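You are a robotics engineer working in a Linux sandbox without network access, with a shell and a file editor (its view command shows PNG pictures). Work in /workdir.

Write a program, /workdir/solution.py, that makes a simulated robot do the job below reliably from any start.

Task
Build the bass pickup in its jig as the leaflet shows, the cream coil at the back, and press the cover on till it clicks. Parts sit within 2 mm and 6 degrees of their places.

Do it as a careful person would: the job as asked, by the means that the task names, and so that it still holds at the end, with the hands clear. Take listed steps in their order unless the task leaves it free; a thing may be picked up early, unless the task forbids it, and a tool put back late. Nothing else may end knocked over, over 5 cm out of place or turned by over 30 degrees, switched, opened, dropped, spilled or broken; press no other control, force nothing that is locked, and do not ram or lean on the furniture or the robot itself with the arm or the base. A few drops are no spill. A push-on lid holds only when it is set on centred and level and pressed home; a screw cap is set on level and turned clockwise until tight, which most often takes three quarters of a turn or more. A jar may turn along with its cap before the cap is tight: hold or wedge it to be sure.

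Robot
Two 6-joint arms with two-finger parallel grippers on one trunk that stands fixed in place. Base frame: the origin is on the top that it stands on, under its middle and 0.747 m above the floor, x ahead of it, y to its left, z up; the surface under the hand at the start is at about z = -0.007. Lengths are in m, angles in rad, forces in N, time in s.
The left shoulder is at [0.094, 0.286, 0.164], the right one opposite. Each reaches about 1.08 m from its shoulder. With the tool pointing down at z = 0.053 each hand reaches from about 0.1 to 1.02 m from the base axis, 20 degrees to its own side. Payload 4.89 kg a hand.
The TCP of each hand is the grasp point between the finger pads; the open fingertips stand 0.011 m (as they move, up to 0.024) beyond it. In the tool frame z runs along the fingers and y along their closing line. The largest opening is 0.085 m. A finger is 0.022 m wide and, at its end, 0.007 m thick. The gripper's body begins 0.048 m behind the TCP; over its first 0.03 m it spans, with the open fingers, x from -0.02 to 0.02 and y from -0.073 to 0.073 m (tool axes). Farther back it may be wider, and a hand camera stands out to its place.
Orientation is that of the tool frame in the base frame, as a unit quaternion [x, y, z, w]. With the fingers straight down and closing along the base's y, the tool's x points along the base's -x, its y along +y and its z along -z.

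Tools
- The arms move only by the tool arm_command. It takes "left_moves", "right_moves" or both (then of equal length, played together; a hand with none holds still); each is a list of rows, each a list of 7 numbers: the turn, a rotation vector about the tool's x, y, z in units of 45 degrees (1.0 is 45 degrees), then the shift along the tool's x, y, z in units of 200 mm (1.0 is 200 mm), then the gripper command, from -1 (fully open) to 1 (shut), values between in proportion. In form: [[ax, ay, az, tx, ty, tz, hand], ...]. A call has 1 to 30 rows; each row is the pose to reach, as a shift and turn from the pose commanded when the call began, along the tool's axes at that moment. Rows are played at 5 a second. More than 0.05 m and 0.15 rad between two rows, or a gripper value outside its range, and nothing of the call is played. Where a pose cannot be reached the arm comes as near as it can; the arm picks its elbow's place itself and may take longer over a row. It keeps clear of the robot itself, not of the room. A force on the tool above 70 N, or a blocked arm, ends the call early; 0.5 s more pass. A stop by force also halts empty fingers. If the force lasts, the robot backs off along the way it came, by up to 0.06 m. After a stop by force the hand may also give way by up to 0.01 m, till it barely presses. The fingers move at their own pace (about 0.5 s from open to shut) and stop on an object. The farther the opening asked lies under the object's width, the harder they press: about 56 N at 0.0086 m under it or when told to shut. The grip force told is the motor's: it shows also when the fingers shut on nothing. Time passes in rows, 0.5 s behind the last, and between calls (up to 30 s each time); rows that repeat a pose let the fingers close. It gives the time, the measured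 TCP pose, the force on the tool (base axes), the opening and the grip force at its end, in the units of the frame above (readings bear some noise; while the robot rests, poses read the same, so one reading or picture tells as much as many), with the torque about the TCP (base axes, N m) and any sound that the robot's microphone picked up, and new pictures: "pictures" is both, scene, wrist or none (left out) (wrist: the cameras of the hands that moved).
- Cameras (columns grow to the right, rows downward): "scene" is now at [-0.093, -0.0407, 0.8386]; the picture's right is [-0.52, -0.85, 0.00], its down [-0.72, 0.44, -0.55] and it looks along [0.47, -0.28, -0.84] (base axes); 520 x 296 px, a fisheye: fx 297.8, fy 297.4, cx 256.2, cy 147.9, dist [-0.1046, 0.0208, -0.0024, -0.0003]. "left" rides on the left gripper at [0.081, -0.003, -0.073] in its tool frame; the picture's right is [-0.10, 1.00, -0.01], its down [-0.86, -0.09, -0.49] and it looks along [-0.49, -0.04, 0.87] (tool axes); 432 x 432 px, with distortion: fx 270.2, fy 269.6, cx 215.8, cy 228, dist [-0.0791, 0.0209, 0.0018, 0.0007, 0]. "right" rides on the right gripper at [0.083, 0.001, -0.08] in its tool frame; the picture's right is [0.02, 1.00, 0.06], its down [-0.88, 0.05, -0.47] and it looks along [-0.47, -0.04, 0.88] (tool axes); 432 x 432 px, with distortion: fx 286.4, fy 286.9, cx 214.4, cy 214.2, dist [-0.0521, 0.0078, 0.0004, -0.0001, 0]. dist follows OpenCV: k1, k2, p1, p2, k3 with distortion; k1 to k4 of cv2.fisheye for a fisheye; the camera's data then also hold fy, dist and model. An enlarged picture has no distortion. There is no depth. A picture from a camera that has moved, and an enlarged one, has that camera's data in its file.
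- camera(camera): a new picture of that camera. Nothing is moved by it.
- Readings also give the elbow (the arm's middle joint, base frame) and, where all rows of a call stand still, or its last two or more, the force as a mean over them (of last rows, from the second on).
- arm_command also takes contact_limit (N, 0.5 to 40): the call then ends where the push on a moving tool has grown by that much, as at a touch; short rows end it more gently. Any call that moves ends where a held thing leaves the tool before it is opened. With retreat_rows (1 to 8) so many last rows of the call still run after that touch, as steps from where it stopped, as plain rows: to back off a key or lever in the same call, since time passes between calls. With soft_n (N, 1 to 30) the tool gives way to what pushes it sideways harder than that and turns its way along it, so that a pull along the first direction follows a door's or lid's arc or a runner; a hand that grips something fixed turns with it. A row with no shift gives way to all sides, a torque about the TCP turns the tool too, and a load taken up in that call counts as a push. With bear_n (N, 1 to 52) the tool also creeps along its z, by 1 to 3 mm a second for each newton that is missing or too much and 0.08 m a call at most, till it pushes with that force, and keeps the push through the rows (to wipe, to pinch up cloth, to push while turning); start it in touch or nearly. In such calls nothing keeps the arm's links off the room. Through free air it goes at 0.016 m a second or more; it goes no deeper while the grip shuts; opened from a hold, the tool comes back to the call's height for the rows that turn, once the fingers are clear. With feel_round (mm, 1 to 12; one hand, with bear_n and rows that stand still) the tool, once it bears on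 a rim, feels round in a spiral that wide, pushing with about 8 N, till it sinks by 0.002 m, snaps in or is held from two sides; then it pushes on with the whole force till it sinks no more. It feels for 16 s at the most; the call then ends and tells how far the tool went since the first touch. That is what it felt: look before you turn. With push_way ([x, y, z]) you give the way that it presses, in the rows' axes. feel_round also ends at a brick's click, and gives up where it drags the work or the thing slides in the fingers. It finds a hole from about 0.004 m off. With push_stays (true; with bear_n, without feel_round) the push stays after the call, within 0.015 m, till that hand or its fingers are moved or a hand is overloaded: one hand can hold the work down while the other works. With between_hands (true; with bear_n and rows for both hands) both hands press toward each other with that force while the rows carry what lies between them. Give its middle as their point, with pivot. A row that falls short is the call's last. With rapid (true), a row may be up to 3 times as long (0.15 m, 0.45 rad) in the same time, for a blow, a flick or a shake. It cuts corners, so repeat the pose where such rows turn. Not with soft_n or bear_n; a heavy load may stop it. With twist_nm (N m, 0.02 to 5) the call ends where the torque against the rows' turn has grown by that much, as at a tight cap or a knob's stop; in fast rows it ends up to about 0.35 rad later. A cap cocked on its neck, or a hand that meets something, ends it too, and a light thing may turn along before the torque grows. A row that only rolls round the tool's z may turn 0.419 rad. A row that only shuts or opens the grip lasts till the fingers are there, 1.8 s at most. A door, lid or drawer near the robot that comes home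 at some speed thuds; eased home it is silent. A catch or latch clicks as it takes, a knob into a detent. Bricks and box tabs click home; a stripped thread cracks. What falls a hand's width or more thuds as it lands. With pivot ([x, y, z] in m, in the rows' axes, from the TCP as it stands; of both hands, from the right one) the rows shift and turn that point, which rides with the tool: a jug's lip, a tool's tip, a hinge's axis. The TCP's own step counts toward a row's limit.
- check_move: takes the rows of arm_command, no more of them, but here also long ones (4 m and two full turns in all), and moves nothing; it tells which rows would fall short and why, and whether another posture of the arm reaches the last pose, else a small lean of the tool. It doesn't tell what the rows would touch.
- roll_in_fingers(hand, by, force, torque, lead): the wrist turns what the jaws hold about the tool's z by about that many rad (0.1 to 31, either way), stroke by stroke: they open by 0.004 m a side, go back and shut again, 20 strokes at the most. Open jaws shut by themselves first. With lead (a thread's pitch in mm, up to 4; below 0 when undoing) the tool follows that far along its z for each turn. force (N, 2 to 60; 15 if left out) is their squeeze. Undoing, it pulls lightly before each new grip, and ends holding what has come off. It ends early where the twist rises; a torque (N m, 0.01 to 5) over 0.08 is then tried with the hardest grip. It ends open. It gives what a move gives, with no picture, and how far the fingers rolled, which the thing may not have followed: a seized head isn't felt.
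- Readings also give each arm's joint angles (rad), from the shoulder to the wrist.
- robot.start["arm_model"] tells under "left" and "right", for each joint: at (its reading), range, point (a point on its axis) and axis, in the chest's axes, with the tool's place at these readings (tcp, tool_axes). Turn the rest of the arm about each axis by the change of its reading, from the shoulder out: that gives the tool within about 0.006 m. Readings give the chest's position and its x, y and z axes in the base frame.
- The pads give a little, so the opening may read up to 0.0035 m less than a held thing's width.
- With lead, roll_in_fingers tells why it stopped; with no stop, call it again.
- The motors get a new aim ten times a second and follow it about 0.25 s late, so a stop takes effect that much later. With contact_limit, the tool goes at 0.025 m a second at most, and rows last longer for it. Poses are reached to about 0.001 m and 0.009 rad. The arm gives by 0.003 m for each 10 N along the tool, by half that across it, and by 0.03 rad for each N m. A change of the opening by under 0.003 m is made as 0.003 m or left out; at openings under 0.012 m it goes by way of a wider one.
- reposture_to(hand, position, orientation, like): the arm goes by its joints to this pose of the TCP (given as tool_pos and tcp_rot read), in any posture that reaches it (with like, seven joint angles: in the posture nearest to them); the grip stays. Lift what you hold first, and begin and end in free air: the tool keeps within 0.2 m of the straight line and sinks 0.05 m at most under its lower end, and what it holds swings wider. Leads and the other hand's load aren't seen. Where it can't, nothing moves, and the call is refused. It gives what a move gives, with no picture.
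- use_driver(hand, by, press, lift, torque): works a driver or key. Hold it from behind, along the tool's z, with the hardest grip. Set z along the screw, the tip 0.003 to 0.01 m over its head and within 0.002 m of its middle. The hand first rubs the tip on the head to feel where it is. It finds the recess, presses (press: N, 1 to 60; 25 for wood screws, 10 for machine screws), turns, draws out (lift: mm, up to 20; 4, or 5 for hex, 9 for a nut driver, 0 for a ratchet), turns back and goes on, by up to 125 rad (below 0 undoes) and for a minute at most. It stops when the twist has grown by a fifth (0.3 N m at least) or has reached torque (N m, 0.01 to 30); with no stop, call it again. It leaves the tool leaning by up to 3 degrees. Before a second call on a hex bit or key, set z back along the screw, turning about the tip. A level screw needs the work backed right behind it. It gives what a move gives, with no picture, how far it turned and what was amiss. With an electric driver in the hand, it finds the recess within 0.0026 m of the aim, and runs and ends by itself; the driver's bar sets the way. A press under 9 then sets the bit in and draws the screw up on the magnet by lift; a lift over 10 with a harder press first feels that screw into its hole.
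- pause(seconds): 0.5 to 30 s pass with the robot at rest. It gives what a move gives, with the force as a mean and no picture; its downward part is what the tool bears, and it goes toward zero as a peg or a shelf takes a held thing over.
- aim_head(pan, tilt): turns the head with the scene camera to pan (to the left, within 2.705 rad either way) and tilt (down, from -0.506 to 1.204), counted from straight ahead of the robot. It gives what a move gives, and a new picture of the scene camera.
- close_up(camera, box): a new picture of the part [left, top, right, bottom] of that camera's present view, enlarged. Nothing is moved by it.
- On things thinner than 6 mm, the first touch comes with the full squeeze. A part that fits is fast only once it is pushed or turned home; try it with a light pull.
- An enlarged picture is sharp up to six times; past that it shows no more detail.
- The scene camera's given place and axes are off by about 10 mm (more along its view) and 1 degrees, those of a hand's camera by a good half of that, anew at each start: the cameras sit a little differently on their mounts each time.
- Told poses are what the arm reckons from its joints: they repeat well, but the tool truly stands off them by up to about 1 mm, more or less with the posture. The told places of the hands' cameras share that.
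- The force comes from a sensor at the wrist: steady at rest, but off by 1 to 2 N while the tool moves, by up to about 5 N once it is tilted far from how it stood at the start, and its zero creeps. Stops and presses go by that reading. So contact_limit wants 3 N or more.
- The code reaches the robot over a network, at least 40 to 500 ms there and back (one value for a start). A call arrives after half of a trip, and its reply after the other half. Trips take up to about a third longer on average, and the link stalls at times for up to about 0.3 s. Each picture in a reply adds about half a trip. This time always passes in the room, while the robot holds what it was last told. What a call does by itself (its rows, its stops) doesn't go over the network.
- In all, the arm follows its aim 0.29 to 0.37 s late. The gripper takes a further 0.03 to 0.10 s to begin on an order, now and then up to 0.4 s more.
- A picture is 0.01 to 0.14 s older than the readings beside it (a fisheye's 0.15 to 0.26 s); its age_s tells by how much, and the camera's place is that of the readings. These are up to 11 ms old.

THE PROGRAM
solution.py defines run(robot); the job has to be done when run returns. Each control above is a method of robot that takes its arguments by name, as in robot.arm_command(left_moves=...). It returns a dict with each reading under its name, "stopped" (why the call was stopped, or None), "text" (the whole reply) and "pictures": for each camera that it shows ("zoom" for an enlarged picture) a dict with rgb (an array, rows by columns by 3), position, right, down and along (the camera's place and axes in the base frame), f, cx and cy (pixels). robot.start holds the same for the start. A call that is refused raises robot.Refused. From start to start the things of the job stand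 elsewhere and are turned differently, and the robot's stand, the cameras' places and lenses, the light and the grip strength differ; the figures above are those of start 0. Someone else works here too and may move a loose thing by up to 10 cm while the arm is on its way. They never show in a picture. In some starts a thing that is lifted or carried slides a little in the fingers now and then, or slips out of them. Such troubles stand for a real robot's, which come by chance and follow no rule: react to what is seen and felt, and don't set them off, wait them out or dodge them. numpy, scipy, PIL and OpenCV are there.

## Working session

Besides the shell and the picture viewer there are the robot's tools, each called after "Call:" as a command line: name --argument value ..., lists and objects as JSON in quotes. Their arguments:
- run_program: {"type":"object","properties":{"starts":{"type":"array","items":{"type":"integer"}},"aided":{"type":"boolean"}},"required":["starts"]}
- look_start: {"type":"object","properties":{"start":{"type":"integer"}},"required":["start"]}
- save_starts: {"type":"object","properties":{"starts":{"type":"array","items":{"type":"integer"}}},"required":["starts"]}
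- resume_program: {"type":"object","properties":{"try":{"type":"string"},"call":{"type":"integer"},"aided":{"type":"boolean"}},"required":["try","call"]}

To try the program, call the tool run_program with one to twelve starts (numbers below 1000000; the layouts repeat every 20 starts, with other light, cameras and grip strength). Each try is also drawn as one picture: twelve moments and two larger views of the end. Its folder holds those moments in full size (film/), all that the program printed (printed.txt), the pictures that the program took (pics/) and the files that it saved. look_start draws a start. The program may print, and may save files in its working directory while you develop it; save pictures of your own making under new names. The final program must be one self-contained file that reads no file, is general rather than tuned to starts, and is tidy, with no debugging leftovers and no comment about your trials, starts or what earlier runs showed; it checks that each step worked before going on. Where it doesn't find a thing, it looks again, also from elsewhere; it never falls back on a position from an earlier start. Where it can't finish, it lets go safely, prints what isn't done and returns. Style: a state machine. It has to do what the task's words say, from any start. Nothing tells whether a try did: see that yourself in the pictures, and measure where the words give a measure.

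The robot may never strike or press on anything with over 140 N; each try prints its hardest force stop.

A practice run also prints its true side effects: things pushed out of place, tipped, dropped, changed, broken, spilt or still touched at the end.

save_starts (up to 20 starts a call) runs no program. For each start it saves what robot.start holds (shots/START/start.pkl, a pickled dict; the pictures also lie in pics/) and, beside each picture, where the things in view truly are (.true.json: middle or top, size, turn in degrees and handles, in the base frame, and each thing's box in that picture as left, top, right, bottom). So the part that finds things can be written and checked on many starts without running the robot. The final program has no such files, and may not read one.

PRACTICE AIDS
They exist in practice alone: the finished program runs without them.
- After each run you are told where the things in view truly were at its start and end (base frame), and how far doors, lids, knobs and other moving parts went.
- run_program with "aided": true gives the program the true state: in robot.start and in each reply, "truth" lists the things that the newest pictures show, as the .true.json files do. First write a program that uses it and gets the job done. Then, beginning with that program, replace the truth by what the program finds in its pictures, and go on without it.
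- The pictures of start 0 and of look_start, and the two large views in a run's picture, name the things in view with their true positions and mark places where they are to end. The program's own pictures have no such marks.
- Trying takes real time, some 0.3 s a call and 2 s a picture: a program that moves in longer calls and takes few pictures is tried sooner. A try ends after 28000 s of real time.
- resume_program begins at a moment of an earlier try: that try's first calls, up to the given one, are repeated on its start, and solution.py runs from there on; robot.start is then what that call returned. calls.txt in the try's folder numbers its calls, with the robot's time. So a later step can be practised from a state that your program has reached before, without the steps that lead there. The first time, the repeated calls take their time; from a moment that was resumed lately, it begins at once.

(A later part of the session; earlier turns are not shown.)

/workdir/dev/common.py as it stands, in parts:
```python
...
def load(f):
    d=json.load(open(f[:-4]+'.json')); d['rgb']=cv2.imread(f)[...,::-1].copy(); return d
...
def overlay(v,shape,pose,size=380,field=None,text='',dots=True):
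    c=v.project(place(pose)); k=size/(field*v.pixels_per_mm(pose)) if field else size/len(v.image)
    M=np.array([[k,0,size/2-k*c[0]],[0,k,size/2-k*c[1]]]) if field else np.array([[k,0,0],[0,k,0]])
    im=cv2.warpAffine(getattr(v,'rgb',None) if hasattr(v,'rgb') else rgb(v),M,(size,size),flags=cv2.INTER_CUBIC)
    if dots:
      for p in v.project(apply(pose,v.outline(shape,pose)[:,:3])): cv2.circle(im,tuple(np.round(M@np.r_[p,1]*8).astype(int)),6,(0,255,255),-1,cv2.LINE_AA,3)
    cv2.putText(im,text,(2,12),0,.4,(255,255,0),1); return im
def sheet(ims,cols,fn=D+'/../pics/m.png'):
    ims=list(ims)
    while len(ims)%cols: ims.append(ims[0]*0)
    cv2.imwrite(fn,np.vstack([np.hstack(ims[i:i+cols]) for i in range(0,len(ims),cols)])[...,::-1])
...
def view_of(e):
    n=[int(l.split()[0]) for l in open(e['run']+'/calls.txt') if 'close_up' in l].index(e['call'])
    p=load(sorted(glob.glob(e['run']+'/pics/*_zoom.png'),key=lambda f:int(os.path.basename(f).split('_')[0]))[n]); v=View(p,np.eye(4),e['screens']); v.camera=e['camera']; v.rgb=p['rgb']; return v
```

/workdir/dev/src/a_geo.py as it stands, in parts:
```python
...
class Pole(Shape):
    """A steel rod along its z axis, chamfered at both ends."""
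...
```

```bash
cd /workdir && sed -n 1,340p dev/src/e_job.py
```

```text
# ---------------------------------------------------------------- measuring

def along_sight(pose, view, shares):
    """The pose moved along the line of sight by these shares of its distance."""
    return [shift(*share * (place(pose) - place(view.camera))) @ pose for share in shares]


def find_jig(views, middle, reach, yaws):
    """Fits a jig of nominal size, which may seem nearer or farther than it is; gives pose and agreement."""
    shape, fits = jig_shape(1.0), [(shift(*middle), 0.0)]
    for rough in scan(views, shape, FLAT, middle, reach, 1.5, yaws, 4):
        guesses = [pose @ shift(x, y) @ turn(z=yaw)
                   for pose in along_sight(rough, views[0], np.arange(-0.12, 0.121, 0.015))
                   for x, y, yaw in product(range(-6, 7, 2), range(-4, 5, 1), (-0.02, 0.02))]
        fits.append(best_fit(views, shape, [rough] + guesses, (10, 10, 20, 0.02, 0.02, 0.1)))
    return max(fits, key=lambda fit: fit[1])


def back_side_first(views, pose):
    """Turns a jig's pose so that its red tab is at the back."""
    shape = jig_shape(1.0)

    def redness(option):
        tones = [view.tone(shape, option) for view in views]
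        return sum(tone[0] - tone[1] for tone in tones if tone is not None)

    return max(pose, pose @ turn(z=PI), key=redness)


def solve_mount(sights, rough, scale):
    """From (view, fitted jig) pairs: the jig's pose, the kit's scale, the camera's correction, the miss in pixels."""
    points = np.array(list(product((-55, 0, 55), (-35, 35), (-3, 7))), float)

    def unpack(values):
        return shift(*values[:3]) @ turn(z=values[3]), scale or values[4], step_pose(values[5:])

    def misses(values):
        jig, size, correction = unpack(values)
        seen = [view.project(apply(view.camera @ inv(view.told @ correction) @ jig, points * size))
                - view.project(apply(fitted, points)) for view, fitted in sights]
        return np.r_[np.ravel(seen), values[5:] / [8, 8, 8, 0.02, 0.02, 0.02], values[4] - 1]

    start = np.r_[place(rough), heading(rough), 1, np.zeros(6)]
    solution = least_squares(misses, least_squares(misses, start).x, loss="cauchy", x_scale="jac")
    return (*unpack(solution.x), np.median(np.abs(solution.fun)))


def alike(first, second):
    step = pose_step(inv(first) @ second)
    return norm(step[:3]) < 10 and abs(first[:3, 1] @ second[:3, 1]) > 0.85


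def squared_hold(hold):
    """A part's pose in the tool frame once the shut fingers have centred and squared it."""
    return shift(hold[0, 3], 0, hold[2, 3]) @ turn(y=np.arctan2(hold[0, 2], hold[2, 2]))


def levelled(pose):
    return shift(*place(pose)) @ turn(z=heading(pose))


# ---------------------------------------------------------------- the job

LOOK_HEIGHT = 75.0     # the first look at a part is from this far over its grasp
CARRY_HEIGHT = 48.0    # what travels stays this far over the board
MOST_VISITS = 40       # of one state for one step
SHUFFLES = ((0, 0), (0, 0), (0.7, 0), (-0.7, 0), (0, 0.6), (0, -0.6), (1.4, 0), (-1.4, 0),
            (0.7, 0.5), (-0.7, -0.5), (0.7, -0.5), (-0.7, 0.5))    # where a part is offered to its seat, in turn
CALIBRATION_STATIONS = (    # the tool's yaw, roll and pitch, then its offset from the jig along x and y and its distance
    (PI / 2, 0, 0, -15, 0, 130), (PI / 2, 0, 0, -15, -60, 110), (PI / 2, 0, 0, -15, 0, 65), (0, -0.5, 0, -15, 0, 90),
    (0, 0, 0, -15, -65, 100), (0, 0, 0.4, -15, 0, 80), (0, 0, 0, -15, 65, 100), (0, 0.5, 0, -15, 0, 90),
    (-PI / 2, 0, 0.5, -15, 0, 80), (-PI / 2, 0, -0.3, -15, 0, 100), (-PI / 2, 0, 0, 60, 0, 150),
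    (-PI / 2, 0, 0, -55, 0, 190), (-PI / 2, 0, 0, -15, 60, 110), (-PI / 2, 0, 0, -15, 0, 65))
PITCH = 0.96           # of the hand that takes a lying pole to stand it up


class Job:
    """The state machine: each state is a method that returns the next one."""

    def __init__(self, robot):
        self.robot = robot
        self.arms = [Arm(robot, "right"), Arm(robot, "left")]
        self.arm = None                # the arm that is not parked
        self.bench = None
        self.head_correction = np.eye(4)
        self.target = None             # the thing being fetched
        self.hold = None               # its pose in the tool frame
        self.gap = 0.0                 # the room between each finger and it on the way down
        self.first_view = None
        self.offers = 0                # how often the held part was offered to its seat
        self.snapped = False
        self.unswept = []              # places still to be searched with a hand camera
        self.misses = []               # sightings that a closer look did not bear out
        self.failed_grasps = []
        self.visits = Counter()

    def run(self):
        state = self.clear
        while state:
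            self.visits[state] += 1
            note('STATE', state.__name__, self.step.name if self.bench and self.step else '')  # DEV
            state = state() if self.visits[state] <= MOST_VISITS else self.give_up

    @property
    def step(self):
        return next((step for step in self.bench.steps if not step.done), None)

    @property
    def width(self):
        return 2 * self.step.kind.shape.half[1]

    # ---- helpers

    def head_views(self, pan=0.0, tilt=1.1):
        lens = self.robot.aim_head(pan=pan, tilt=tilt)["pictures"]["scene"]
        boxes = [zoom_box(lens, apply(inv(camera_pose(lens)), (x, y, 0)), 370) for x, y in product((130, 430), (300, 0, -300))]
        return [View(self.robot.close_up(camera="scene", box=box)["pictures"]["zoom"], self.head_correction) for box in boxes]

    def use(self, arm):
        """Makes this the working arm, or with None parks both."""
        if arm is not self.arm:
            if self.arm:
                self.arm.park()
            self.arm = arm
            if arm:
                arm.swing(*place(self.bench.pose)[:2])
                if not arm.calibrated:
                    self.calibrate(self.bench.pose, self.bench.scale)
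                self.bench.jig = at_height(self.bench.jig, arm.jig_height or self.bench.jig[2, 3])

    def calibrate(self, rough, scale=None):
        """Looks at the jig from many sides to learn how the working arm's camera sits; gives the jig's pose and scale."""
        arm, sights = self.arm, []
        for yaw, roll, pitch, *offset in CALIBRATION_STATIONS:
            attitude = turn(z=arm.outward * yaw) @ turn(arm.outward * roll, pitch) @ DOWN
            arm.move(shift(*place(rough)) @ attitude @ shift(*np.multiply(offset, (1, arm.outward, -1))))
            view = arm.look(place(rough), 160 if sights else 240)
            pose, mark = self.sight_jig(view, rough)
            keep('sight', view, 'jig', 1.0, pose, mark)  # DEV
            if mark > 0.5:
                rough = rough if sights else at_height(levelled(pose), rough[2, 3])
                sights.append((view, pose))
        if len(sights) < 9:
            return None
        jig, scale, correction, miss = solve_mount(sights, rough, scale)
        note('  CAL', arm.side, place(jig), heading(jig), 'scale', scale * 100, pose_step(correction) * MR, 'miss', miss)  # DEV
        if miss > 2:
            return None
        arm.correction, arm.calibrated, arm.jig_height = correction, True, jig[2, 3]
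        return jig, scale

    def sight_jig(self, view, rough):
        """Where a jig of nominal size would have to be to look like the one in the view."""
        if self.bench is None:
            return find_jig([view], place(rough), 35, heading(rough) + np.array([-0.04, 0, 0.04]))
        jig, offsets = self.bench.jig, np.arange(-14, 14.1, 1.0)
        guesses = [pose @ shift(x, y) for pose in along_sight(jig, view, (-0.04, 0, 0.04)) for x, y in product(offsets, offsets)]
        pose, mark = best_fit([view], self.bench.assembly, [jig] + guesses, (10, 10, 10, 0.02, 0.02, 0.05))
        return along_sight(pose, view, [1 / self.bench.scale - 1])[0], mark

    def track_jig(self, screen):
        """Measures the jig anew, past a thing (pose, shape) that hides some of it; tells whether it showed."""
        bench = self.bench
        view = self.arm.look(place(bench.jig), 150, [(screen[0], screen[1].blocks + [[-1], [1]])])
        guesses = [bench.jig @ shift(x, y) for x, y in product(range(-5, 6), repeat=2)]
        pose, mark = best_fit([view], bench.assembly, [bench.jig] + guesses, (3, 3, 0.01, 0.0002, 0.0002, 0.02), 2)
        note('  jig', pose_step(inv(bench.pose) @ pose) * MR, mark)  # DEV
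        keep('jig', view, bench.assembly, bench.scale, pose, mark)  # DEV
        if mark > 0.4:
            bench.jig = at_height(levelled(pose), bench.jig[2, 3])
        return mark > 0.4

    def doubt(self, thing):
        """What speaks against a sighting: its place among look-alikes, an odd rest, closer looks in vain."""
        x, y, _ = place(inv(self.bench.pose) @ thing.pose) / self.bench.scale
        on_leaflet, on_label, on_jig = y > 205 and abs(x) < 320, -295 < x < -170 and -118 < y < -95, abs(x) < 55 and abs(y) < 35
        in_vain = sum(miss.kind is thing.kind and apart(miss.pose, thing.pose) < 8 for miss in self.misses)
        return 0.3 * on_leaflet + 0.1 * (on_label or on_jig) + 0.15 * in_vain

    def catalogue(self, views):
        """Lists the parts that are still needed as the head camera shows them."""
        bench = self.bench
        needed = Counter(step.kind for step in bench.steps if not step.done)
        bench.loose = []
        for view in views:
            view.camera = view.told @ self.head_correction
            view.screens = bench.screens
        for kind in sorted(needed, key=lambda kind: -kind.shape.half.prod()):
            things = bench.sightings(views, kind, (290, 0, bench.board_top), (290, 430), 100 if kind.is_pole else 50)
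            for thing in things:
                if kind.is_pole and thing.upright:
                    thing.mark += np.clip(shine(central_view(views, thing.pose), kind.shape, thing.pose), -0.05, 0.25)
                thing.mark -= self.doubt(thing)
            rank = 0
            for thing in sorted(things, key=lambda thing: -thing.mark):
                if rank < needed[kind] + 2 * kind.is_pole and thing.mark > 0.42 and not bench.is_taken(thing.pose, bench.loose):
                    thing.likely, rank = rank < needed[kind], rank + 1
                    bench.loose.append(thing)
                    note('  seen', kind.name, place(thing.pose), np.degrees(heading(thing.pose)), thing.upright, thing.mark)  # DEV

    def spot(self, view, kind, middle, reach):
        """The best fit of a kind of part in an area of a hand camera's view, leaving out the other known things."""
        bench, shape, fits = self.bench, kind.shape, []
        others = [thing for thing in bench.loose if thing is not self.target and thing.likely]
        near = [seen for seen in bench.sightings([view], kind, middle, reach, 12) if not bench.is_taken(seen.pose, others)]
        for seen in near[:4]:
            guesses = [shift(x, y) @ pose for pose in along_sight(seen.pose, view, np.arange(-0.1, 0.101, 0.01))
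                       for x, y in product(range(-2, 3), repeat=2)]
            fits.append(best_fit([view], shape, [seen.pose] + guesses, level_spread(seen.pose, 3)))
        return Thing(kind, *max(fits, key=lambda fit: fit[1], default=(shift(*middle), 0.0)))

    def triangulate(self, thing, first, second):
        """A thing's pose from two views. If it rests on a known surface, that tells its height better than they do."""
        shape, views = thing.kind.shape, [first, second]
        guesses = along_sight(thing.pose, first, np.r_[0, -0.1:0.101:0.003])
        pose, mark = best_fit(views, shape, guesses, level_spread(thing.pose, 3))
        rested = self.bench.settle(shape, pose, place(first.camera))
        rested = refine(views, shape, rested, level_spread(rested, 0.01))
        note('  tri', pose[2, 3] - rested[2, 3], mark, agreement(views, shape, rested))  # DEV
        if abs(rested[2, 3] - pose[2, 3]) < 1.8 or agreement(views, shape, rested) > mark - 0.03:
            pose = rested
        tilts = [guess @ turn(y=angle) for guess in along_sight(pose, first, np.r_[0, -0.06:0.061:0.004])
                 for angle in np.r_[0, -0.5:0.51:0.02]]
        tilted, tilted_mark = best_fit(views, shape, tilts, (3, 3, 3, 0.05, 0.1, 0.1))
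        note('  tilt', pose_step(inv(pose) @ tilted) * MR, tilted_mark, 'TILTED' * int(tilted_mark > mark + 0.08 and norm(tilted[2, :3] - pose[2, :3]) > 0.07))  # DEV
        if tilted_mark > mark + 0.08 and norm(tilted[2, :3] - pose[2, :3]) > 0.07:
            pose = tilted
        return refine([second], shape, pose, level_spread(pose, 0.01))

    def grasps(self, arm, leans):
        """Ways to take the target, as (tool pose, gap), the best first."""
        thing, options = self.target, []
        shape, round_one = thing.kind.shape, thing.kind.is_pole and thing.upright
        frame = thing.pose if thing.upright else levelled(thing.pose)
        top = shape.half[2] if thing.upright else shape.half[0]
        depth = min(thing.kind.depth, 2 * top - 1.3)
        for yaw, offset, lean, gap in product(np.arange(0, 2 * PI, PI / 12 if round_one else PI),
                                              (0,) if thing.kind.is_pole else (0, -8, 8, -16, 16, -24, 24), leans, (5, 2.5)):
            pose = (frame @ turn(z=yaw) @ shift(offset, 0, top - depth + 8 * abs(np.sin(lean))) @ turn(y=lean)
                    @ DOWN @ shift(z=-fingertip(self.width)))
            if arm.may_reach(pose):
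                room = self.bench.clearance(arm, pose, self.width + 2 * gap, thing)
                cost = (max(0, 6 - room) + 3 * max(0, 2 - room) + abs(offset) / 10 + 4 * abs(lean) + (5 - gap) * 1.2
                        + 0.2 * abs(arm.roll(pose)) + 2 * sum(alike(pose, failed) for failed in self.failed_grasps))
                options.append((cost, pose, gap))
        return sorted(options, key=lambda option: option[0])

    def plan_grasp(self):
        """Picks an arm and a hold for the target that are within reach; tells whether there is one."""
        for leans, dearest in (((0,), 12), ((0, -0.3, 0.3, -0.55, 0.55), 40)):
            for arm in sorted(self.arms, key=lambda arm: arm is not self.arm):
                refused = []
                for cost, pose, gap in self.grasps(arm, leans):
                    if cost > dearest or any(norm(pose_step(inv(pose) @ other)[3:]) < 0.24 for other in refused):
                        continue
                    self.use(arm)
                    above = shift(z=LOOK_HEIGHT) @ pose
                    if arm.calibrated and arm.can_reach(*self.route(above), pose):
                        self.hold, self.gap = inv(pose) @ self.target.pose, gap
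                        note('  plan', arm.side, 'cost', cost, 'gap', gap, 'yaw', np.degrees(heading(pose)), 'lean', pose[2, 0], 'refused', len(refused))  # DEV
                        return True
                    refused.append(pose)
        return False

    def route(self, goal):
        """Waypoints to a pose, by way of the jig when that is no great detour."""
        hub = at_height(self.bench.pose, max(goal[2, 3], self.arm.pose[2, 3]))
        if min(apart(self.arm.pose, hub), apart(hub, goal), apart(self.arm.pose, goal)) < 100:
            return [goal]
        return [pose_of(place(hub), DOWN), goal]

    def lift(self, below):
        """Raises the tool till what reaches so far below it may travel."""
        return self.arm.rise_to(self.bench.board_top + CARRY_HEIGHT + below, stride=15)

    def holding(self):
        return abs(self.arm.opening - self.width) < 3

    def measure_hold(self):
        """Measures how the target sits in the fingers; tells whether it showed."""
        arm, kind = self.arm, self.target.kind
        held = arm.pose @ self.hold
        view = arm.look(place(held), kind.field)
        still = refine([view], kind.shape, held, (0.3, 0.3, 0.05, 0.002, 0.003, 0.005))
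        still_mark = agreement([view], kind.shape, still)
        pinch = arm.pose @ shift(z=fingertip(self.width) - kind.depth / 2)
        slid = [pinch @ shift(x, 0, z) @ turn(y=angle) @ inv(pinch) @ held
                for x, z, angle in product(range(-10, 11), range(-4, 9), np.arange(-0.3, 0.31, 0.03))]
        pose, mark = best_fit([view], kind.shape, [held] + slid, (1.5, 0.3, 1.5, 0.004, 0.04, 0.005), prior=held)
        note('  hold still', pose_step(inv(held) @ still) * MR, still_mark, 'free', pose_step(inv(held) @ pose) * MR, mark)  # DEV
        slide = pose_step(inv(still) @ pose)
        if mark < still_mark + 0.07 or (norm(slide[:3]) < 2 and abs(slide[4]) < 0.03):
            pose, mark = still, still_mark
        else:  # DEV
            note('  SLID')  # DEV
        keep('hold', view, kind.name, self.bench.scale, pose, mark)  # DEV
        self.hold = inv(arm.pose) @ pose
        return mark > 0.45

    def correct_hold(self, higher):
        """A touch has shown the held part to be so much higher than it looked: it is nearer along the line of sight."""
        arm = self.arm
        held = arm.pose @ self.hold
        sight = place(arm.pose @ arm.mount @ arm.correction) - place(held)
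        if 0.9 < abs(higher) < 4:
            note('  CORRECTED', higher)  # DEV
            self.hold = inv(arm.pose) @ shift(*sight * 0.8 * higher / sight[2]) @ held

    def facing(self, frame, tool):
        """A tool pose given in a frame that may be turned end for end, whichever suits the wrist."""
        return min((frame @ turn(z=yaw) @ tool for yaw in (0, PI)), key=lambda pose: abs(self.arm.roll(pose)))

    def tool_for_seat(self, height, shuffle=(0, 0)):
        """The aim that holds the target so high over its seat. A turn finer than the arm can make is left out."""
        arm = self.arm
        goal = self.facing(self.bench.jig @ self.step.seat @ shift(*shuffle, height), inv(self.hold))
        if norm(pose_step(inv(arm.pose) @ goal)[3:]) > 0.01:
            return goal
        foot = apply(self.hold, (0, 0, -self.step.kind.shape.half[2]))
        return pose_of(apply(goal, foot) - arm.pose[:3, :3] @ foot, arm.aim)

    def let_go(self):
        self.arm.grip(self.width + 7)
        self.arm.move(self.arm.aim @ shift(z=-20), stride=8)
        self.lift(25)

    def find_stage(self, radius, attitudes):
        """A free spot on the board where the hand can take these poses, given from the spot; None without one."""
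        arm, bench, asked = self.arm, self.bench, 0
        for spot in sorted(bench.free_spots(radius), key=lambda spot: apart(spot, arm.pose) + 0.5 * apart(spot, bench.pose)):
            stages = [spot @ turn(z=yaw) for yaw in np.arange(0, 2 * PI, PI / 6)]
            for stage in sorted(stages, key=lambda stage: abs(arm.roll(stage @ attitudes[0]))):
                poses = [stage @ attitude for attitude in attitudes]
                if all(arm.may_reach(pose) and bench.clearance(arm, pose, self.width + 8) > 2 for pose in poses):
                    if arm.can_reach(*self.route(at_height(poses[0], arm.pose[2, 3])), *poses):
                        note('  stage', place(stage), np.degrees(heading(stage)), asked)  # DEV
                        return stage
                    asked += 1
```

```bash
cd /workdir && sed -n 341,700p dev/src/e_job.py
```

```text
                    if asked > 60:
                        return None
        return None

    def lower_onto(self, goal):
        """Carries the held part over to a tool pose and lowers it till it touches; tells whether it is still held."""
        arm = self.arm
        if arm.reach(*self.route(at_height(goal, max(arm.pose[2, 3], goal[2, 3] + 8))), stride=25):
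            if arm.move(shift(z=5) @ goal, stride=5, contact_limit=8):
                arm.move(shift(z=-3) @ goal, stride=1.5, contact_limit=3)
        return self.holding()

    # ---- states

    def clear(self):
        for arm in self.arms:
            arm.park()
        return self.find_bench

    def find_bench(self):
        """Finds the jig with the head camera, then measures it and both cameras' errors."""
        self.use(None)
        again = self.visits[self.find_bench] - 1
        views = self.head_views(0.2 * np.sin(2 * again), 1.1 - 0.02 * again)
        rough, mark = find_jig(views, np.array([300, 0, 20]), (280, 400), np.arange(0, PI, 0.06))
        note('  rough', place(rough), heading(rough), mark)  # DEV
        if mark < 0.6:
            return self.find_bench
        rough = back_side_first(views, rough)
        self.arm = self.arms[again % 2]
        self.arm.swing(*place(rough)[:2])
        eye = place(views[0].camera)
        measured = self.calibrate(levelled(along_sight(rough, views[0], [(20 - rough[2, 3]) / (rough[2, 3] - eye[2])])[0]))
        if measured is None:
            return self.find_bench
        self.bench = Bench(*measured)
        seeming = along_sight(rough, views[0], [self.bench.scale - 1])[0]
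        self.head_correction = inv(views[0].told) @ self.bench.pose @ inv(seeming) @ views[0].told
        note('  head', pose_step(self.head_correction) * MR)  # DEV
        self.catalogue(views)
        return self.choose

    def survey(self):
        self.use(None)
        again = self.visits[self.survey] - 1
        self.catalogue(self.head_views(0.1 * np.sin(2 * again)))
        return self.choose

    def sweep(self):
        """Searches the whole top with a hand camera, beginning where the part was last seen."""
        bench, kind = self.bench, self.step.kind
        if self.visits[self.sweep] == 1:
            last = self.target.pose if self.target else bench.pose
            spots = [shift(x, y, bench.board_top) for x, y in product(range(60, 541, 120), range(-360, 361, 120))]
            self.unswept = [at_height(last, bench.board_top)] + sorted(spots, key=lambda spot: apart(spot, last))
        self.use(self.arm or self.arms[0])
        arm, self.target = self.arm, None
        arm.width = WIDE_OPEN
        while self.unswept:
            spot = self.unswept.pop(0)
            stations = [spot @ turn(z=yaw) @ turn(y=lean) @ DOWN @ shift(-30, 0, -190)
                        for lean, yaw in product((0, -0.45), np.arange(0, 2 * PI, PI / 2))]
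            station = next((pose for pose in stations if arm.may_reach(pose) and bench.clearance(arm, pose, WIDE_OPEN) > 15
                            and arm.can_reach(*self.route(pose))), None)
            if station is not None and arm.reach(*self.route(station)):
                thing = self.spot(arm.look(place(spot), 200, bench.screens), kind, place(spot), 75)
                note('  swept', place(spot), place(thing.pose), thing.mark)  # DEV
                if thing.mark - self.doubt(thing) > 0.45:
                    bench.loose.append(thing)
                    return self.choose
        return self.give_up

    def choose(self):
        if self.step is None:
            return self.finish
        things = [thing for thing in self.bench.loose if thing.kind is self.step.kind]
        if not things:
            return self.survey if self.visits[self.survey] < 2 + self.visits[self.grasp] else self.sweep
        self.target = max(things, key=lambda thing: thing.mark)
        return self.locate

    def locate(self):
        """Takes a first close look at the target."""
        thing, bench = self.target, self.bench
        if not self.plan_grasp():
            return self.pass_over
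        arm, kind = self.arm, thing.kind
        arm.width = self.width + 45
        station = shift(z=LOOK_HEIGHT) @ thing.pose @ inv(self.hold)
        steeper = at_height(station @ shift(x=-45), station[2, 3])
        if bench.clearance(arm, steeper, arm.width) > 8 and arm.can_reach(*self.route(steeper)):
            station = steeper
        if not arm.reach(*self.route(station)):
            return self.pass_over
        self.first_view = arm.look(place(thing.pose), kind.field + 40, bench.screens)
        seen = self.spot(self.first_view, kind, place(thing.pose) - (0, 0, kind.shape.rise(thing.pose)), 25)
        note('  first', place(seen.pose) - place(thing.pose), seen.upright, seen.mark)  # DEV
        keep('first', self.first_view, kind.name, bench.scale, seen.pose, seen.mark)  # DEV
        if seen.mark < SURE - 0.05:
            return self.pass_over
        moved = apart(seen.pose, thing.pose)
        thing.pose, thing.likely = seen.pose, True
        return self.locate if moved > 15 else self.grasp

    def pass_over(self):
        """The target is not where it seemed to be, or out of reach."""
        self.misses.append(self.target)
        self.bench.loose.remove(self.target)
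        if self.arm:
            self.lift(25)
        return self.survey if self.target.mark > 0.62 else self.choose

    def grasp(self):
        """Measures the target from just over it, and takes it."""
        thing, bench = self.target, self.bench
        if not self.plan_grasp():
            return self.pass_over
        arm, kind = self.arm, thing.kind
        goal = thing.pose @ inv(self.hold)
        arm.width = self.width + 2 * self.gap + 14
        if not arm.reach(shift(z=LOOK_HEIGHT) @ goal, shift(z=kind.depth + 22) @ goal, stride=20):
            return self.pass_over
        view = arm.look(place(thing.pose), kind.field, bench.screens)
        pose = self.triangulate(thing, self.first_view, view)
        mark = agreement([view], kind.shape, pose)
        note('  second', place(pose), 'moved', place(pose) - place(thing.pose), 'foot', pose[2, 3] - kind.shape.rise(pose) - self.bench.board_top, 'uv', place(inv(self.bench.pose) @ pose)[:2] / self.bench.scale, mark)  # DEV
        keep('second', view, kind.name, bench.scale, pose, mark)  # DEV
        if mark < SURE:
            return self.pass_over
        thing.pose, goal = pose, pose @ inv(self.hold)
        arm.grip(self.width + 2 * self.gap)
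        arm.move(goal, stride=4, contact_limit=5)
        if arm.pose[2, 3] - goal[2, 3] < kind.depth - 1.5:
            arm.grip(self.width - kind.squeeze)
        if arm.width > self.width or not self.holding():
            note('  GRASP FAILED')  # DEV
            self.failed_grasps.append(goal)
            self.let_go()
            return self.locate
        self.hold, self.offers = squared_hold(inv(arm.pose) @ pose), 0
        bench.loose.remove(thing)
        self.lift(arm.pose[2, 3] - pose[2, 3] + kind.shape.rise(pose))
        if not self.holding():
            return self.dropped
        return self.carry if thing.upright else self.stand_up

    def stand_up(self):
        """Lays a lying pole on a free spot, takes it there with the hand pitched, and sets it down on its end."""
        arm, kind = self.arm, self.target.kind
        radius, _, half = kind.shape.half
        if self.hold[0, 2] > 0:
            self.hold = self.hold @ turn(y=PI)
        lying = shift(z=radius) @ LYING
        pitched = [shift(half - 6.2, 0, 1.2) @ turn(y=angle) @ DOWN @ shift(11, 0, -fingertip(self.width))
                   for angle in np.linspace(0, PITCH, 8)]
        slant_hold = inv(pitched[-1]) @ lying
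        raising = [shift(z=half + 14) @ turn(y=angle) @ inv(slant_hold) for angle in np.linspace(PI / 2, 0, 7)]
        stage = self.find_stage(30, [lying @ inv(self.hold), pitched[4], pitched[-1], raising[3], shift(z=half) @ inv(slant_hold)])
        if stage is None:
            return self.set_down
        if not self.lower_onto(stage @ lying @ inv(self.hold)):
            return self.dropped
        stage = shift(z=(arm.pose @ self.hold)[2, 3] - radius - stage[2, 3]) @ stage
        arm.grip(self.width + 5)
        arm.move(*[stage @ shift(z=1) @ pose for pose in pitched])
        arm.move(stage @ shift(z=-0.3) @ pitched[-1])
        arm.grip(self.width - kind.squeeze)
        self.hold = squared_hold(inv(arm.pose) @ stage @ lying)
        if not (self.holding() and arm.move(*[stage @ pose for pose in raising], stride=10) and self.holding()):
            return self.dropped
        self.measure_hold()
        if not self.lower_onto(stage @ shift(z=half) @ inv(self.hold)):
            return self.dropped
        return self.release

    def set_down(self):
        """Puts the held part on a free spot, to be taken anew."""
        arm, shape = self.arm, self.target.kind.shape
        self.lift(50)
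        held = arm.pose @ self.hold
        rest = FLAT if held[2, 2] > 0.8 else turn(z=-heading(arm.pose)) @ pose_of((0, 0, 0), held)
        attitude = shift(z=shape.rise(rest)) @ rest @ inv(self.hold)
        stage = self.find_stage(shape.half.max() + 12, [attitude])
        if not self.lower_onto(self.target.pose @ inv(self.hold) if stage is None else stage @ attitude):
            return self.dropped
        return self.release

    def release(self):
        """Leaves the held part where it has been lowered."""
        self.target.pose = self.arm.pose @ self.hold
        if self.target.upright:
            self.target.pose = levelled(self.target.pose)
        self.bench.loose.append(self.target)
        self.let_go()
        return self.locate

    def carry(self):
        over = self.tool_for_seat(self.target.kind.entry + 12)
        self.arm.move(at_height(over, max(over[2, 3], self.arm.pose[2, 3])), stride=25)
        return self.insert if self.holding() else self.dropped

    def insert(self):
        """Lines the held part up with its seat and lowers it in by touch."""
        arm, kind = self.arm, self.target.kind
        if self.offers == len(SHUFFLES) or not self.measure_hold():
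            return self.set_down
        shuffle = SHUFFLES[self.offers]
        if not self.offers:
            if not self.track_jig((arm.pose @ self.hold, kind.shape)):
                return self.set_down
            arm.move(self.tool_for_seat(kind.entry + 7), stride=8)
            arm.move(self.tool_for_seat(kind.entry + 3), stride=3, contact_limit=5)
            if not self.holding():
                return self.dropped
            self.measure_hold()
        self.offers += 1
        arm.move(self.tool_for_seat(kind.entry + 1.5, shuffle), stride=3)
        arm.move(self.tool_for_seat(max(0, kind.depth - kind.proud) - 0.5, shuffle), stride=2, contact_limit=kind.push)
        short = (arm.pose @ self.hold)[2, 3] - (self.bench.jig @ self.step.seat)[2, 3]
        note('  inserted', place(inv(self.bench.jig @ self.step.seat) @ arm.pose @ self.hold), 'REFUSED' * int(short > kind.guided))  # DEV
        if short > kind.guided and self.holding():
            self.correct_hold(kind.entry * self.bench.scale - short)
            arm.move(shift(z=max(kind.entry + 4 - short, 4)) @ arm.aim, stride=5)
            return self.insert if self.holding() else self.dropped
        self.let_go()
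        return self.verify

    def verify(self):
        """Looks whether the part sits in its seat."""
        arm, bench, step = self.arm, self.bench, self.step
        kind = step.kind
        arm.grip(WIDE_OPEN)
        self.track_jig((bench.jig @ step.seat, kind.shape))
        seat = bench.jig @ step.seat
        view = arm.look(place(seat) + (0, 0, kind.shape.half[2]), kind.field, bench.screens)
        if kind.is_pole:
            guesses, spread = [seat @ shift(z=z) for z in np.arange(0, 14, 0.5)], (0.1, 0.1, 5, 0.003, 0.003, 0.003)
        else:
            guesses = [seat @ shift(z=z) @ turn(y=angle) for z, angle in product(range(7), np.r_[0, -0.09:0.1:0.03])]
            spread = (0.5, 0.5, 3, 0.01, 0.03, 0.02)
        pose, mark = best_fit([view], kind.shape, guesses, spread, prior=seat)
        miss = pose_step(inv(seat) @ pose)
        note('  VERIFY', step.name, miss * MR, mark, kind.has_colour(view, pose))  # DEV
        keep('verify', view, kind.name, bench.scale, pose, mark)  # DEV
        shown = mark > SURE and kind.has_colour(view, pose)
        in_line = norm(miss[:2]) < 1.5 and norm(miss[3:]) < 0.05
        self.target.pose = pose if shown else seat
        if shown and in_line and abs(miss[2]) < 1 and self.snapped == kind.snaps:
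            return self.accept
        if kind.is_pole or (shown and in_line and miss[2] < kind.guided + 2):
            return self.press
        return self.take_back

    def press(self):
        """Pushes the part home with the shut fingers, the cover till it clicks, and feels how high it then stands."""
        arm, kind = self.arm, self.step.kind
        top = self.bench.jig @ self.step.seat @ shift(z=kind.shape.half[2])
        tool = self.facing(top, DOWN @ shift(z=-fingertip(0)))
        arm.grip(0)
        arm.move(shift(z=16) @ tool, stride=15)
        arm.move(shift(z=-3) @ tool, stride=2.5, contact_limit=4)
        for force in (25, 40, 52) if kind.snaps else (12, 25):
            note('  felt', arm.pose[2, 3] - tool[2, 3])  # DEV
            if self.snapped or (not kind.snaps and arm.pose[2, 3] - tool[2, 3] < 1):
                break
            arm.command([arm.aim] * 12, bear_n=force)
            self.snapped = kind.snaps and any(sound in arm.heard for sound in ("snap", "click"))
            arm.aim = shift(z=-0.4 * force) @ arm.pose
            arm.move(shift(z=6) @ arm.pose, stride=4)
            arm.move(shift(z=-3) @ tool, stride=2, contact_limit=4)
        height = arm.pose[2, 3] - tool[2, 3]
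        note('  PRESSED', height, self.snapped)  # DEV
        self.lift(25)
        if height < -1.8:
            return self.survey
        return self.accept if height < 1.2 and self.snapped == kind.snaps else self.take_back

    def accept(self):
        step, bench = self.step, self.bench
        miss = pose_step(inv(bench.jig @ step.seat) @ self.target.pose)
        step.offset = step.offset @ shift(*np.clip(miss[:2] / 2, -0.3, 0.3)) @ turn(z=np.clip(miss[5], -0.01, 0.01))
        step.done = True
        bench.refresh()
        self.visits.clear()
        return self.choose

    def take_back(self):
        """The part is not in its seat: it counts as lying about again."""
        self.bench.loose.append(self.target)
        return self.locate

    def dropped(self):
        self.target.pose = self.arm.pose @ self.hold
        self.let_go()
        return self.survey

    def finish(self):
        self.arm.width = WIDE_OPEN
        self.arm.rise_to(self.bench.board_top + 200)
        print("The pickup is built and its cover has clicked home.")

    def give_up(self):
        steps = [step.name for step in self.bench.steps if not step.done] if self.bench else ["all: the jig was not found"]
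        print("Not done:", ", ".join(steps))


def run(robot):
    robot = Counting(robot)  # DEV
    Job(robot).run()
```

```bash
cd /workdir && cat dev/build.py dev/common.py dev/pb2.py dev/pb3.py dev/x3.py dev/ed.py dev/ev.sh dev/lg.sh dev/ov.py
```

```text
import sys,glob,os
d=os.path.dirname(os.path.abspath(__file__))
src=''.join(open(f).read() for f in sorted(glob.glob(d+'/src/[a-z]_*.py')))
if 'final' in sys.argv:
    src=''.join(l for l in src.splitlines(True) if not l.rstrip().endswith('# DEV'))
else:
    src+='''

MR = np.array([1, 1, 1, 1e3, 1e3, 1e3])
np.set_printoptions(precision=2, suppress=True, linewidth=200, legacy='1.25')
class Counting:
    def __init__(s, robot): s.robot, s.calls, s.start, s.Refused = robot, 0, robot.start, robot.Refused
    def __getattr__(s, name):
        def call(**kw):
            r = getattr(s.robot, name)(**kw); s.calls += 1; Counting.n = s.calls
            return r
        return call
def keep(tag, view, shape, scale, pose, mark):
    import pickle
    if not isinstance(shape, str): shape = (shape.edges, shape.blocks)
    with open('fits.pkl', 'ab') as f:
        pickle.dump(dict(tag=tag, call=view.call, camera=view.camera, screens=view.screens, shape=shape, scale=scale, pose=pose, mark=mark), f)
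def note(*a):
    with open('dev.log', 'a') as f:
        print(getattr(Counting, 'n', 0), *[round(float(x), 2) if isinstance(x, (float, np.floating)) else x for x in a], file=f)
'''
    if len(sys.argv)>1: src+=open(sys.argv[1]).read()
open(d+'/../solution.py','w').write(src)
compile(src,'solution.py','exec'); print(len(src.splitlines()),'lines')
import json,glob,time,pickle,sys,os
D=os.path.dirname(os.path.abspath(__file__))
for f in sorted(glob.glob(D+'/src/[a-z]_*.py')): exec(compile(open(f).read(),f,'exec'))
np.set_printoptions(precision=2,suppress=True,linewidth=190,legacy='1.25')
MR = np.array([1, 1, 1, 1e3, 1e3, 1e3])
def note(*a): print(*[round(float(x), 2) if isinstance(x, (float, np.floating)) else x for x in a])
def keep(*a): pass
def load(f):
    d=json.load(open(f[:-4]+'.json')); d['rgb']=cv2.imread(f)[...,::-1].copy(); return d
def rgb(v): return np.clip(np.exp(v.image)-25,0,255).astype(np.uint8)
def overlay(v,shape,pose,size=380,field=None,text='',dots=True):
    c=v.project(place(pose)); k=size/(field*v.pixels_per_mm(pose)) if field else size/len(v.image)
    M=np.array([[k,0,size/2-k*c[0]],[0,k,size/2-k*c[1]]]) if field else np.array([[k,0,0],[0,k,0]])
    im=cv2.warpAffine(getattr(v,'rgb',None) if hasattr(v,'rgb') else rgb(v),M,(size,size),flags=cv2.INTER_CUBIC)
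    if dots:
      for p in v.project(apply(pose,v.outline(shape,pose)[:,:3])): cv2.circle(im,tuple(np.round(M@np.r_[p,1]*8).astype(int)),6,(0,255,255),-1,cv2.LINE_AA,3)
    cv2.putText(im,text,(2,12),0,.4,(255,255,0),1); return im
def sheet(ims,cols,fn=D+'/../pics/m.png'):
    ims=list(ims)
    while len(ims)%cols: ims.append(ims[0]*0)
    cv2.imwrite(fn,np.vstack([np.hstack(ims[i:i+cols]) for i in range(0,len(ims),cols)])[...,::-1])
def fits(run):
    out=[]
    with open(run+'/fits.pkl','rb') as f:
        while True:
            try: e=pickle.load(f); e['run']=run; out.append(e)
            except EOFError: return out
def view_of(e):
    n=[int(l.split()[0]) for l in open(e['run']+'/calls.txt') if 'close_up' in l].index(e['call'])
    p=load(sorted(glob.glob(e['run']+'/pics/*_zoom.png'),key=lambda f:int(os.path.basename(f).split('_')[0]))[n]); v=View(p,np.eye(4),e['screens']); v.camera=e['camera']; v.rgb=p['rgb']; return v
from ov import *
T=pickle.load(open('pt.pkl','rb'))
cases=[]
for i,(st,g,Q,J,s) in enumerate(T):
    if i==26: continue
    for e in g: cases.append((e,Q,J,s,place(e['pose']),45))
for run in ('013_start1','013_start7','013_start9'):
    F=fits('../runs/'+run); J=[e for e in F if e['tag']=='jig'][0]['pose']; J=levelled(J)
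    for a,c in zip(F,F[1:]):
        if a['tag']=='first' and c['tag']=='second' and c['shape']=='pole':
            for e in (a,c): cases.append((e,[c['pose']],J,e['scale'],place(c['pose'])-[0,0,12],18))
    if run=='013_start1':
        e=[e for e in F if e['call']==394][0]; cases.append((e,[shift(121,-159.3,-1)@turn(z=2.12)@LYING],J,e['scale'],np.array([120,-160,-5.5]),25))
pickle.dump(cases,open('pc.pkl','wb'))
R=[]
for n,(e,Q,J,s,mid,reach) in enumerate(cases):
    v=view_of(e); b=Bench(J,s); k=b.steps[3].kind; sh=k.shape
    for rest in (FLAT,LYING):
        for rank,g in enumerate(scan([v],sh,rest,mid+[0,0,sh.rise(rest)],reach,.7 if rest is FLAT else 1,[0] if rest is FLAT else np.arange(0,PI,.13),40)):
            g=b.settle(sh,g,place(v.camera)); p=refine([v],sh,g,level_spread(g,2))
            if not v.shows(place(p)[None]+[0,0,sh.rise(p)])[0]: continue
            top=lambda p: v.project(place(p)+[0,0,sh.rise(p)])
            d=[norm(top(p)-top(q))/v.pixels_per_mm(q) for q in Q]; j=int(np.argmin(d))
            lab=2 if d[j]<2.5 and abs(p[:3,2]@Q[j][:3,2])>.97 else 1 if d[j]<14 else 0
            R.append((n,j,lab,rank,p,agreement([v],sh,p),v.tone(sh,p),v.brightness))
pickle.dump(R,open('pr.pkl','wb')); print(len(cases),len(R))
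from ov import *
cases=pickle.load(open('pc.pkl','rb')); R=pickle.load(open('pr.pkl','rb'))
def spokes(pole,eye,upright):
    if upright: return np.array([circle(0, pole.half[2], radius, 16)[:, :3] for radius in (0.5, 2.2, 4.2, 5.5)])
    up=np.r_[eye[:2],0]/norm(eye[:2]); side=np.cross(up,(0,0,1))
    A=[[h*up+a*t*side+[0,0,u] for h,t in ((4,0),(4,1),(1,4.3),(0,6))] for a in SIGNS for u in (-9,-4.5,0,4.5,9)]
    A+=[[4*up+t*side+[0,0,a*u] for u in (5,8.5,12.5,14.5)] for a in SIGNS for t in (-1.5,0,1.5)]
    return np.swapaxes(A,0,1)
out=[]; last=None
for n,j,lab,rank,p,m,tone,br in R:
    if n!=last: v=view_of(cases[n][0]); last=n; sh=Pole(cases[n][3])
    t=sample(v.image,v.project(apply(p,spokes(sh,place(inv(p)@v.camera),p[2,2]>.9))))
    f=[]
    for w in (t.mean(2),t.min(2)): f.append(np.sort(w[:2].min(0)-w[2:].min(0))[2])
    core=t[:2].mean(0); d=core-t[2:]; c=d-d.mean(2,keepdims=True)
    f.append(np.sort((d.mean(2)+1.5*norm(c,axis=2)).max(0))[2])
    f.append(np.sort((np.abs(d.mean(2))+1.5*norm(c,axis=2)).max(0))[2])
    core=np.median(core,0)
    out.append((n,j,lab,rank,p[2,2]>.9,m,*f,core[0]-core[1],core[1]-core[2],core.mean()-br))
np.save('pf.npy',np.array(out,float))

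class Drop(Job):
    n=0
    def carry(self):
        arm,b,t=self.arm,self.bench,self.target; self.n+=1
        p=at_height(t.pose,b.board_top); way=place(b.pose)-place(p); way[2]=0; way*=(25 if self.n<10 else norm(way)-12*(self.n-10))/norm(way)
        if t.kind.name=='cover': way*=0
        g=shift(*way)@arm.aim
        if self.n>=10: arm.move(g)
        if t.kind.is_pole and self.n not in (4,5,11): g=g@shift(z=30)@turn(y=.35)@shift(z=-30); arm.move(g)
        arm.width=85; arm.move(g,stride=8); p=shift(*way)@p
        t.mark=0; t.pose=shift(*way)@t.pose; b.loose.append(t)
        for yaw,dx,h in ((0,0,60),(0,-45,115),(1.2,0,80),(-1.0,-30,190)):
            s=shift(*place(p))@turn(z=heading(arm.aim if yaw==0 else g)+yaw)@DOWN@shift(dx,0,-h)
            if arm.may_reach(s) and b.clearance(arm,s,85)>5 and arm.can_reach(s):
                arm.move(s); keep('multi',arm.look(place(p),t.kind.field+(50 if h<150 else 140),b.screens),t.kind.name,b.scale,p,0)
        arm.rise_to(150)
        b.steps.remove(self.step); self.visits.clear()
        if b.steps: return self.choose
        self.use(None)
        for v in self.head_views(): v.call=self.robot.calls; keep('head',v,'jig',b.scale,b.pose,0)
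def run(robot):
    Drop(Counting(robot)).run()
import os
os.chdir(os.path.dirname(os.path.abspath(__file__))+'/src')
def sub(f,*pairs):
    s=open(f).read()
    for a,b in zip(pairs[::2],pairs[1::2]):
        assert s.count(a)==1,(f,a,s.count(a)); s=s.replace(a,b)
    open(f,'w').write(s)
def between(f,a,b,new):
    s=open(f).read(); i=s.index(a); j=s.index(b,i) if b else len(s); open(f,'w').write(s[:i]+new+s[j:])
for d in /workdir/runs/$1_start*; do echo "== $(basename $d) $(grep CAL $d/dev.log | awk '{print $3, $(NF-0)}' | tr '\n' ' ') $(tail -1 $d/printed.txt)"; grep -E "SLID|REFUSED|CORRECTED|TILTED|PRESSED|FAILED|HEAVY|MOVED|STATE (pass_over|survey|sweep|dropped|set_down|stand_up|take_back|give_up|roll_over|topple|find_bench.*[a-z])" $d/dev.log | head -${2:-25} | sed -E 's/ +/ /g; s/STATE //; s/ of the//; s/inserted//' | cut -c1-60 | tr '\n' '|'; echo; done
awk -v a=$2 -v b=$3 '$1>=a && $1<=b' /workdir/runs/$1/dev.log | grep -vE "${4:-xxxx}" | sed -E "s/stopped in row.*(tool got|force|opened)/STOP/; s/ +/ /g; s/'contact_limit'/cl/" | cut -c1-170
from common import *
# ov.py run cols size call[,call..] | tag
def shape_of(e):
    s=e['scale']; k=e['shape']
    if not isinstance(k,str): sh=jig_shape(s); sh.edges,sh.blocks=k; return sh
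    return {'jig':jig_shape,'magnet':magnet_shape,'pole':Pole,'cover':cover_shape}.get(k,coil_shape)(s)
def tile(e,size,field=None,dots=True): return overlay(view_of(e),shape_of(e),e['pose'],size,field,'%s %d %s %.2f'%(e['run'].split('start')[1],e['call'],e['tag'],e['mark']),dots)
if __name__=='__main__':
    F=fits(D+'/../runs/'+sys.argv[1]); sel=sys.argv[4].split(',')
    sheet([tile(e,int(sys.argv[3])) for e in F if str(e['call']) in sel or e['tag'] in sel],int(sys.argv[2]))
```

View /workdir/start0/pics/000_scene.png

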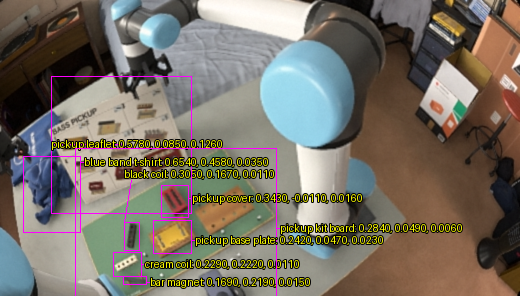

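```bash
cd /workdir/dev && cat > pb5.py <<'EOF'
from ov import *
cases=pickle.load(open('pc.pkl','rb'))
ims=[]
for n,(e,Q,J,s,mid,reach) in enumerate(cases):
    L=[q for q in Q if q[2,2]<.9]
    if L:
        v=view_of(e); ims.append(overlay(v,Pole(s),L[0],150,60,'%d'%n,False))
print(len(cases),len(ims))
sheet(ims[:60],10)
EOF
python pb5.py
```

```text
173 53
```

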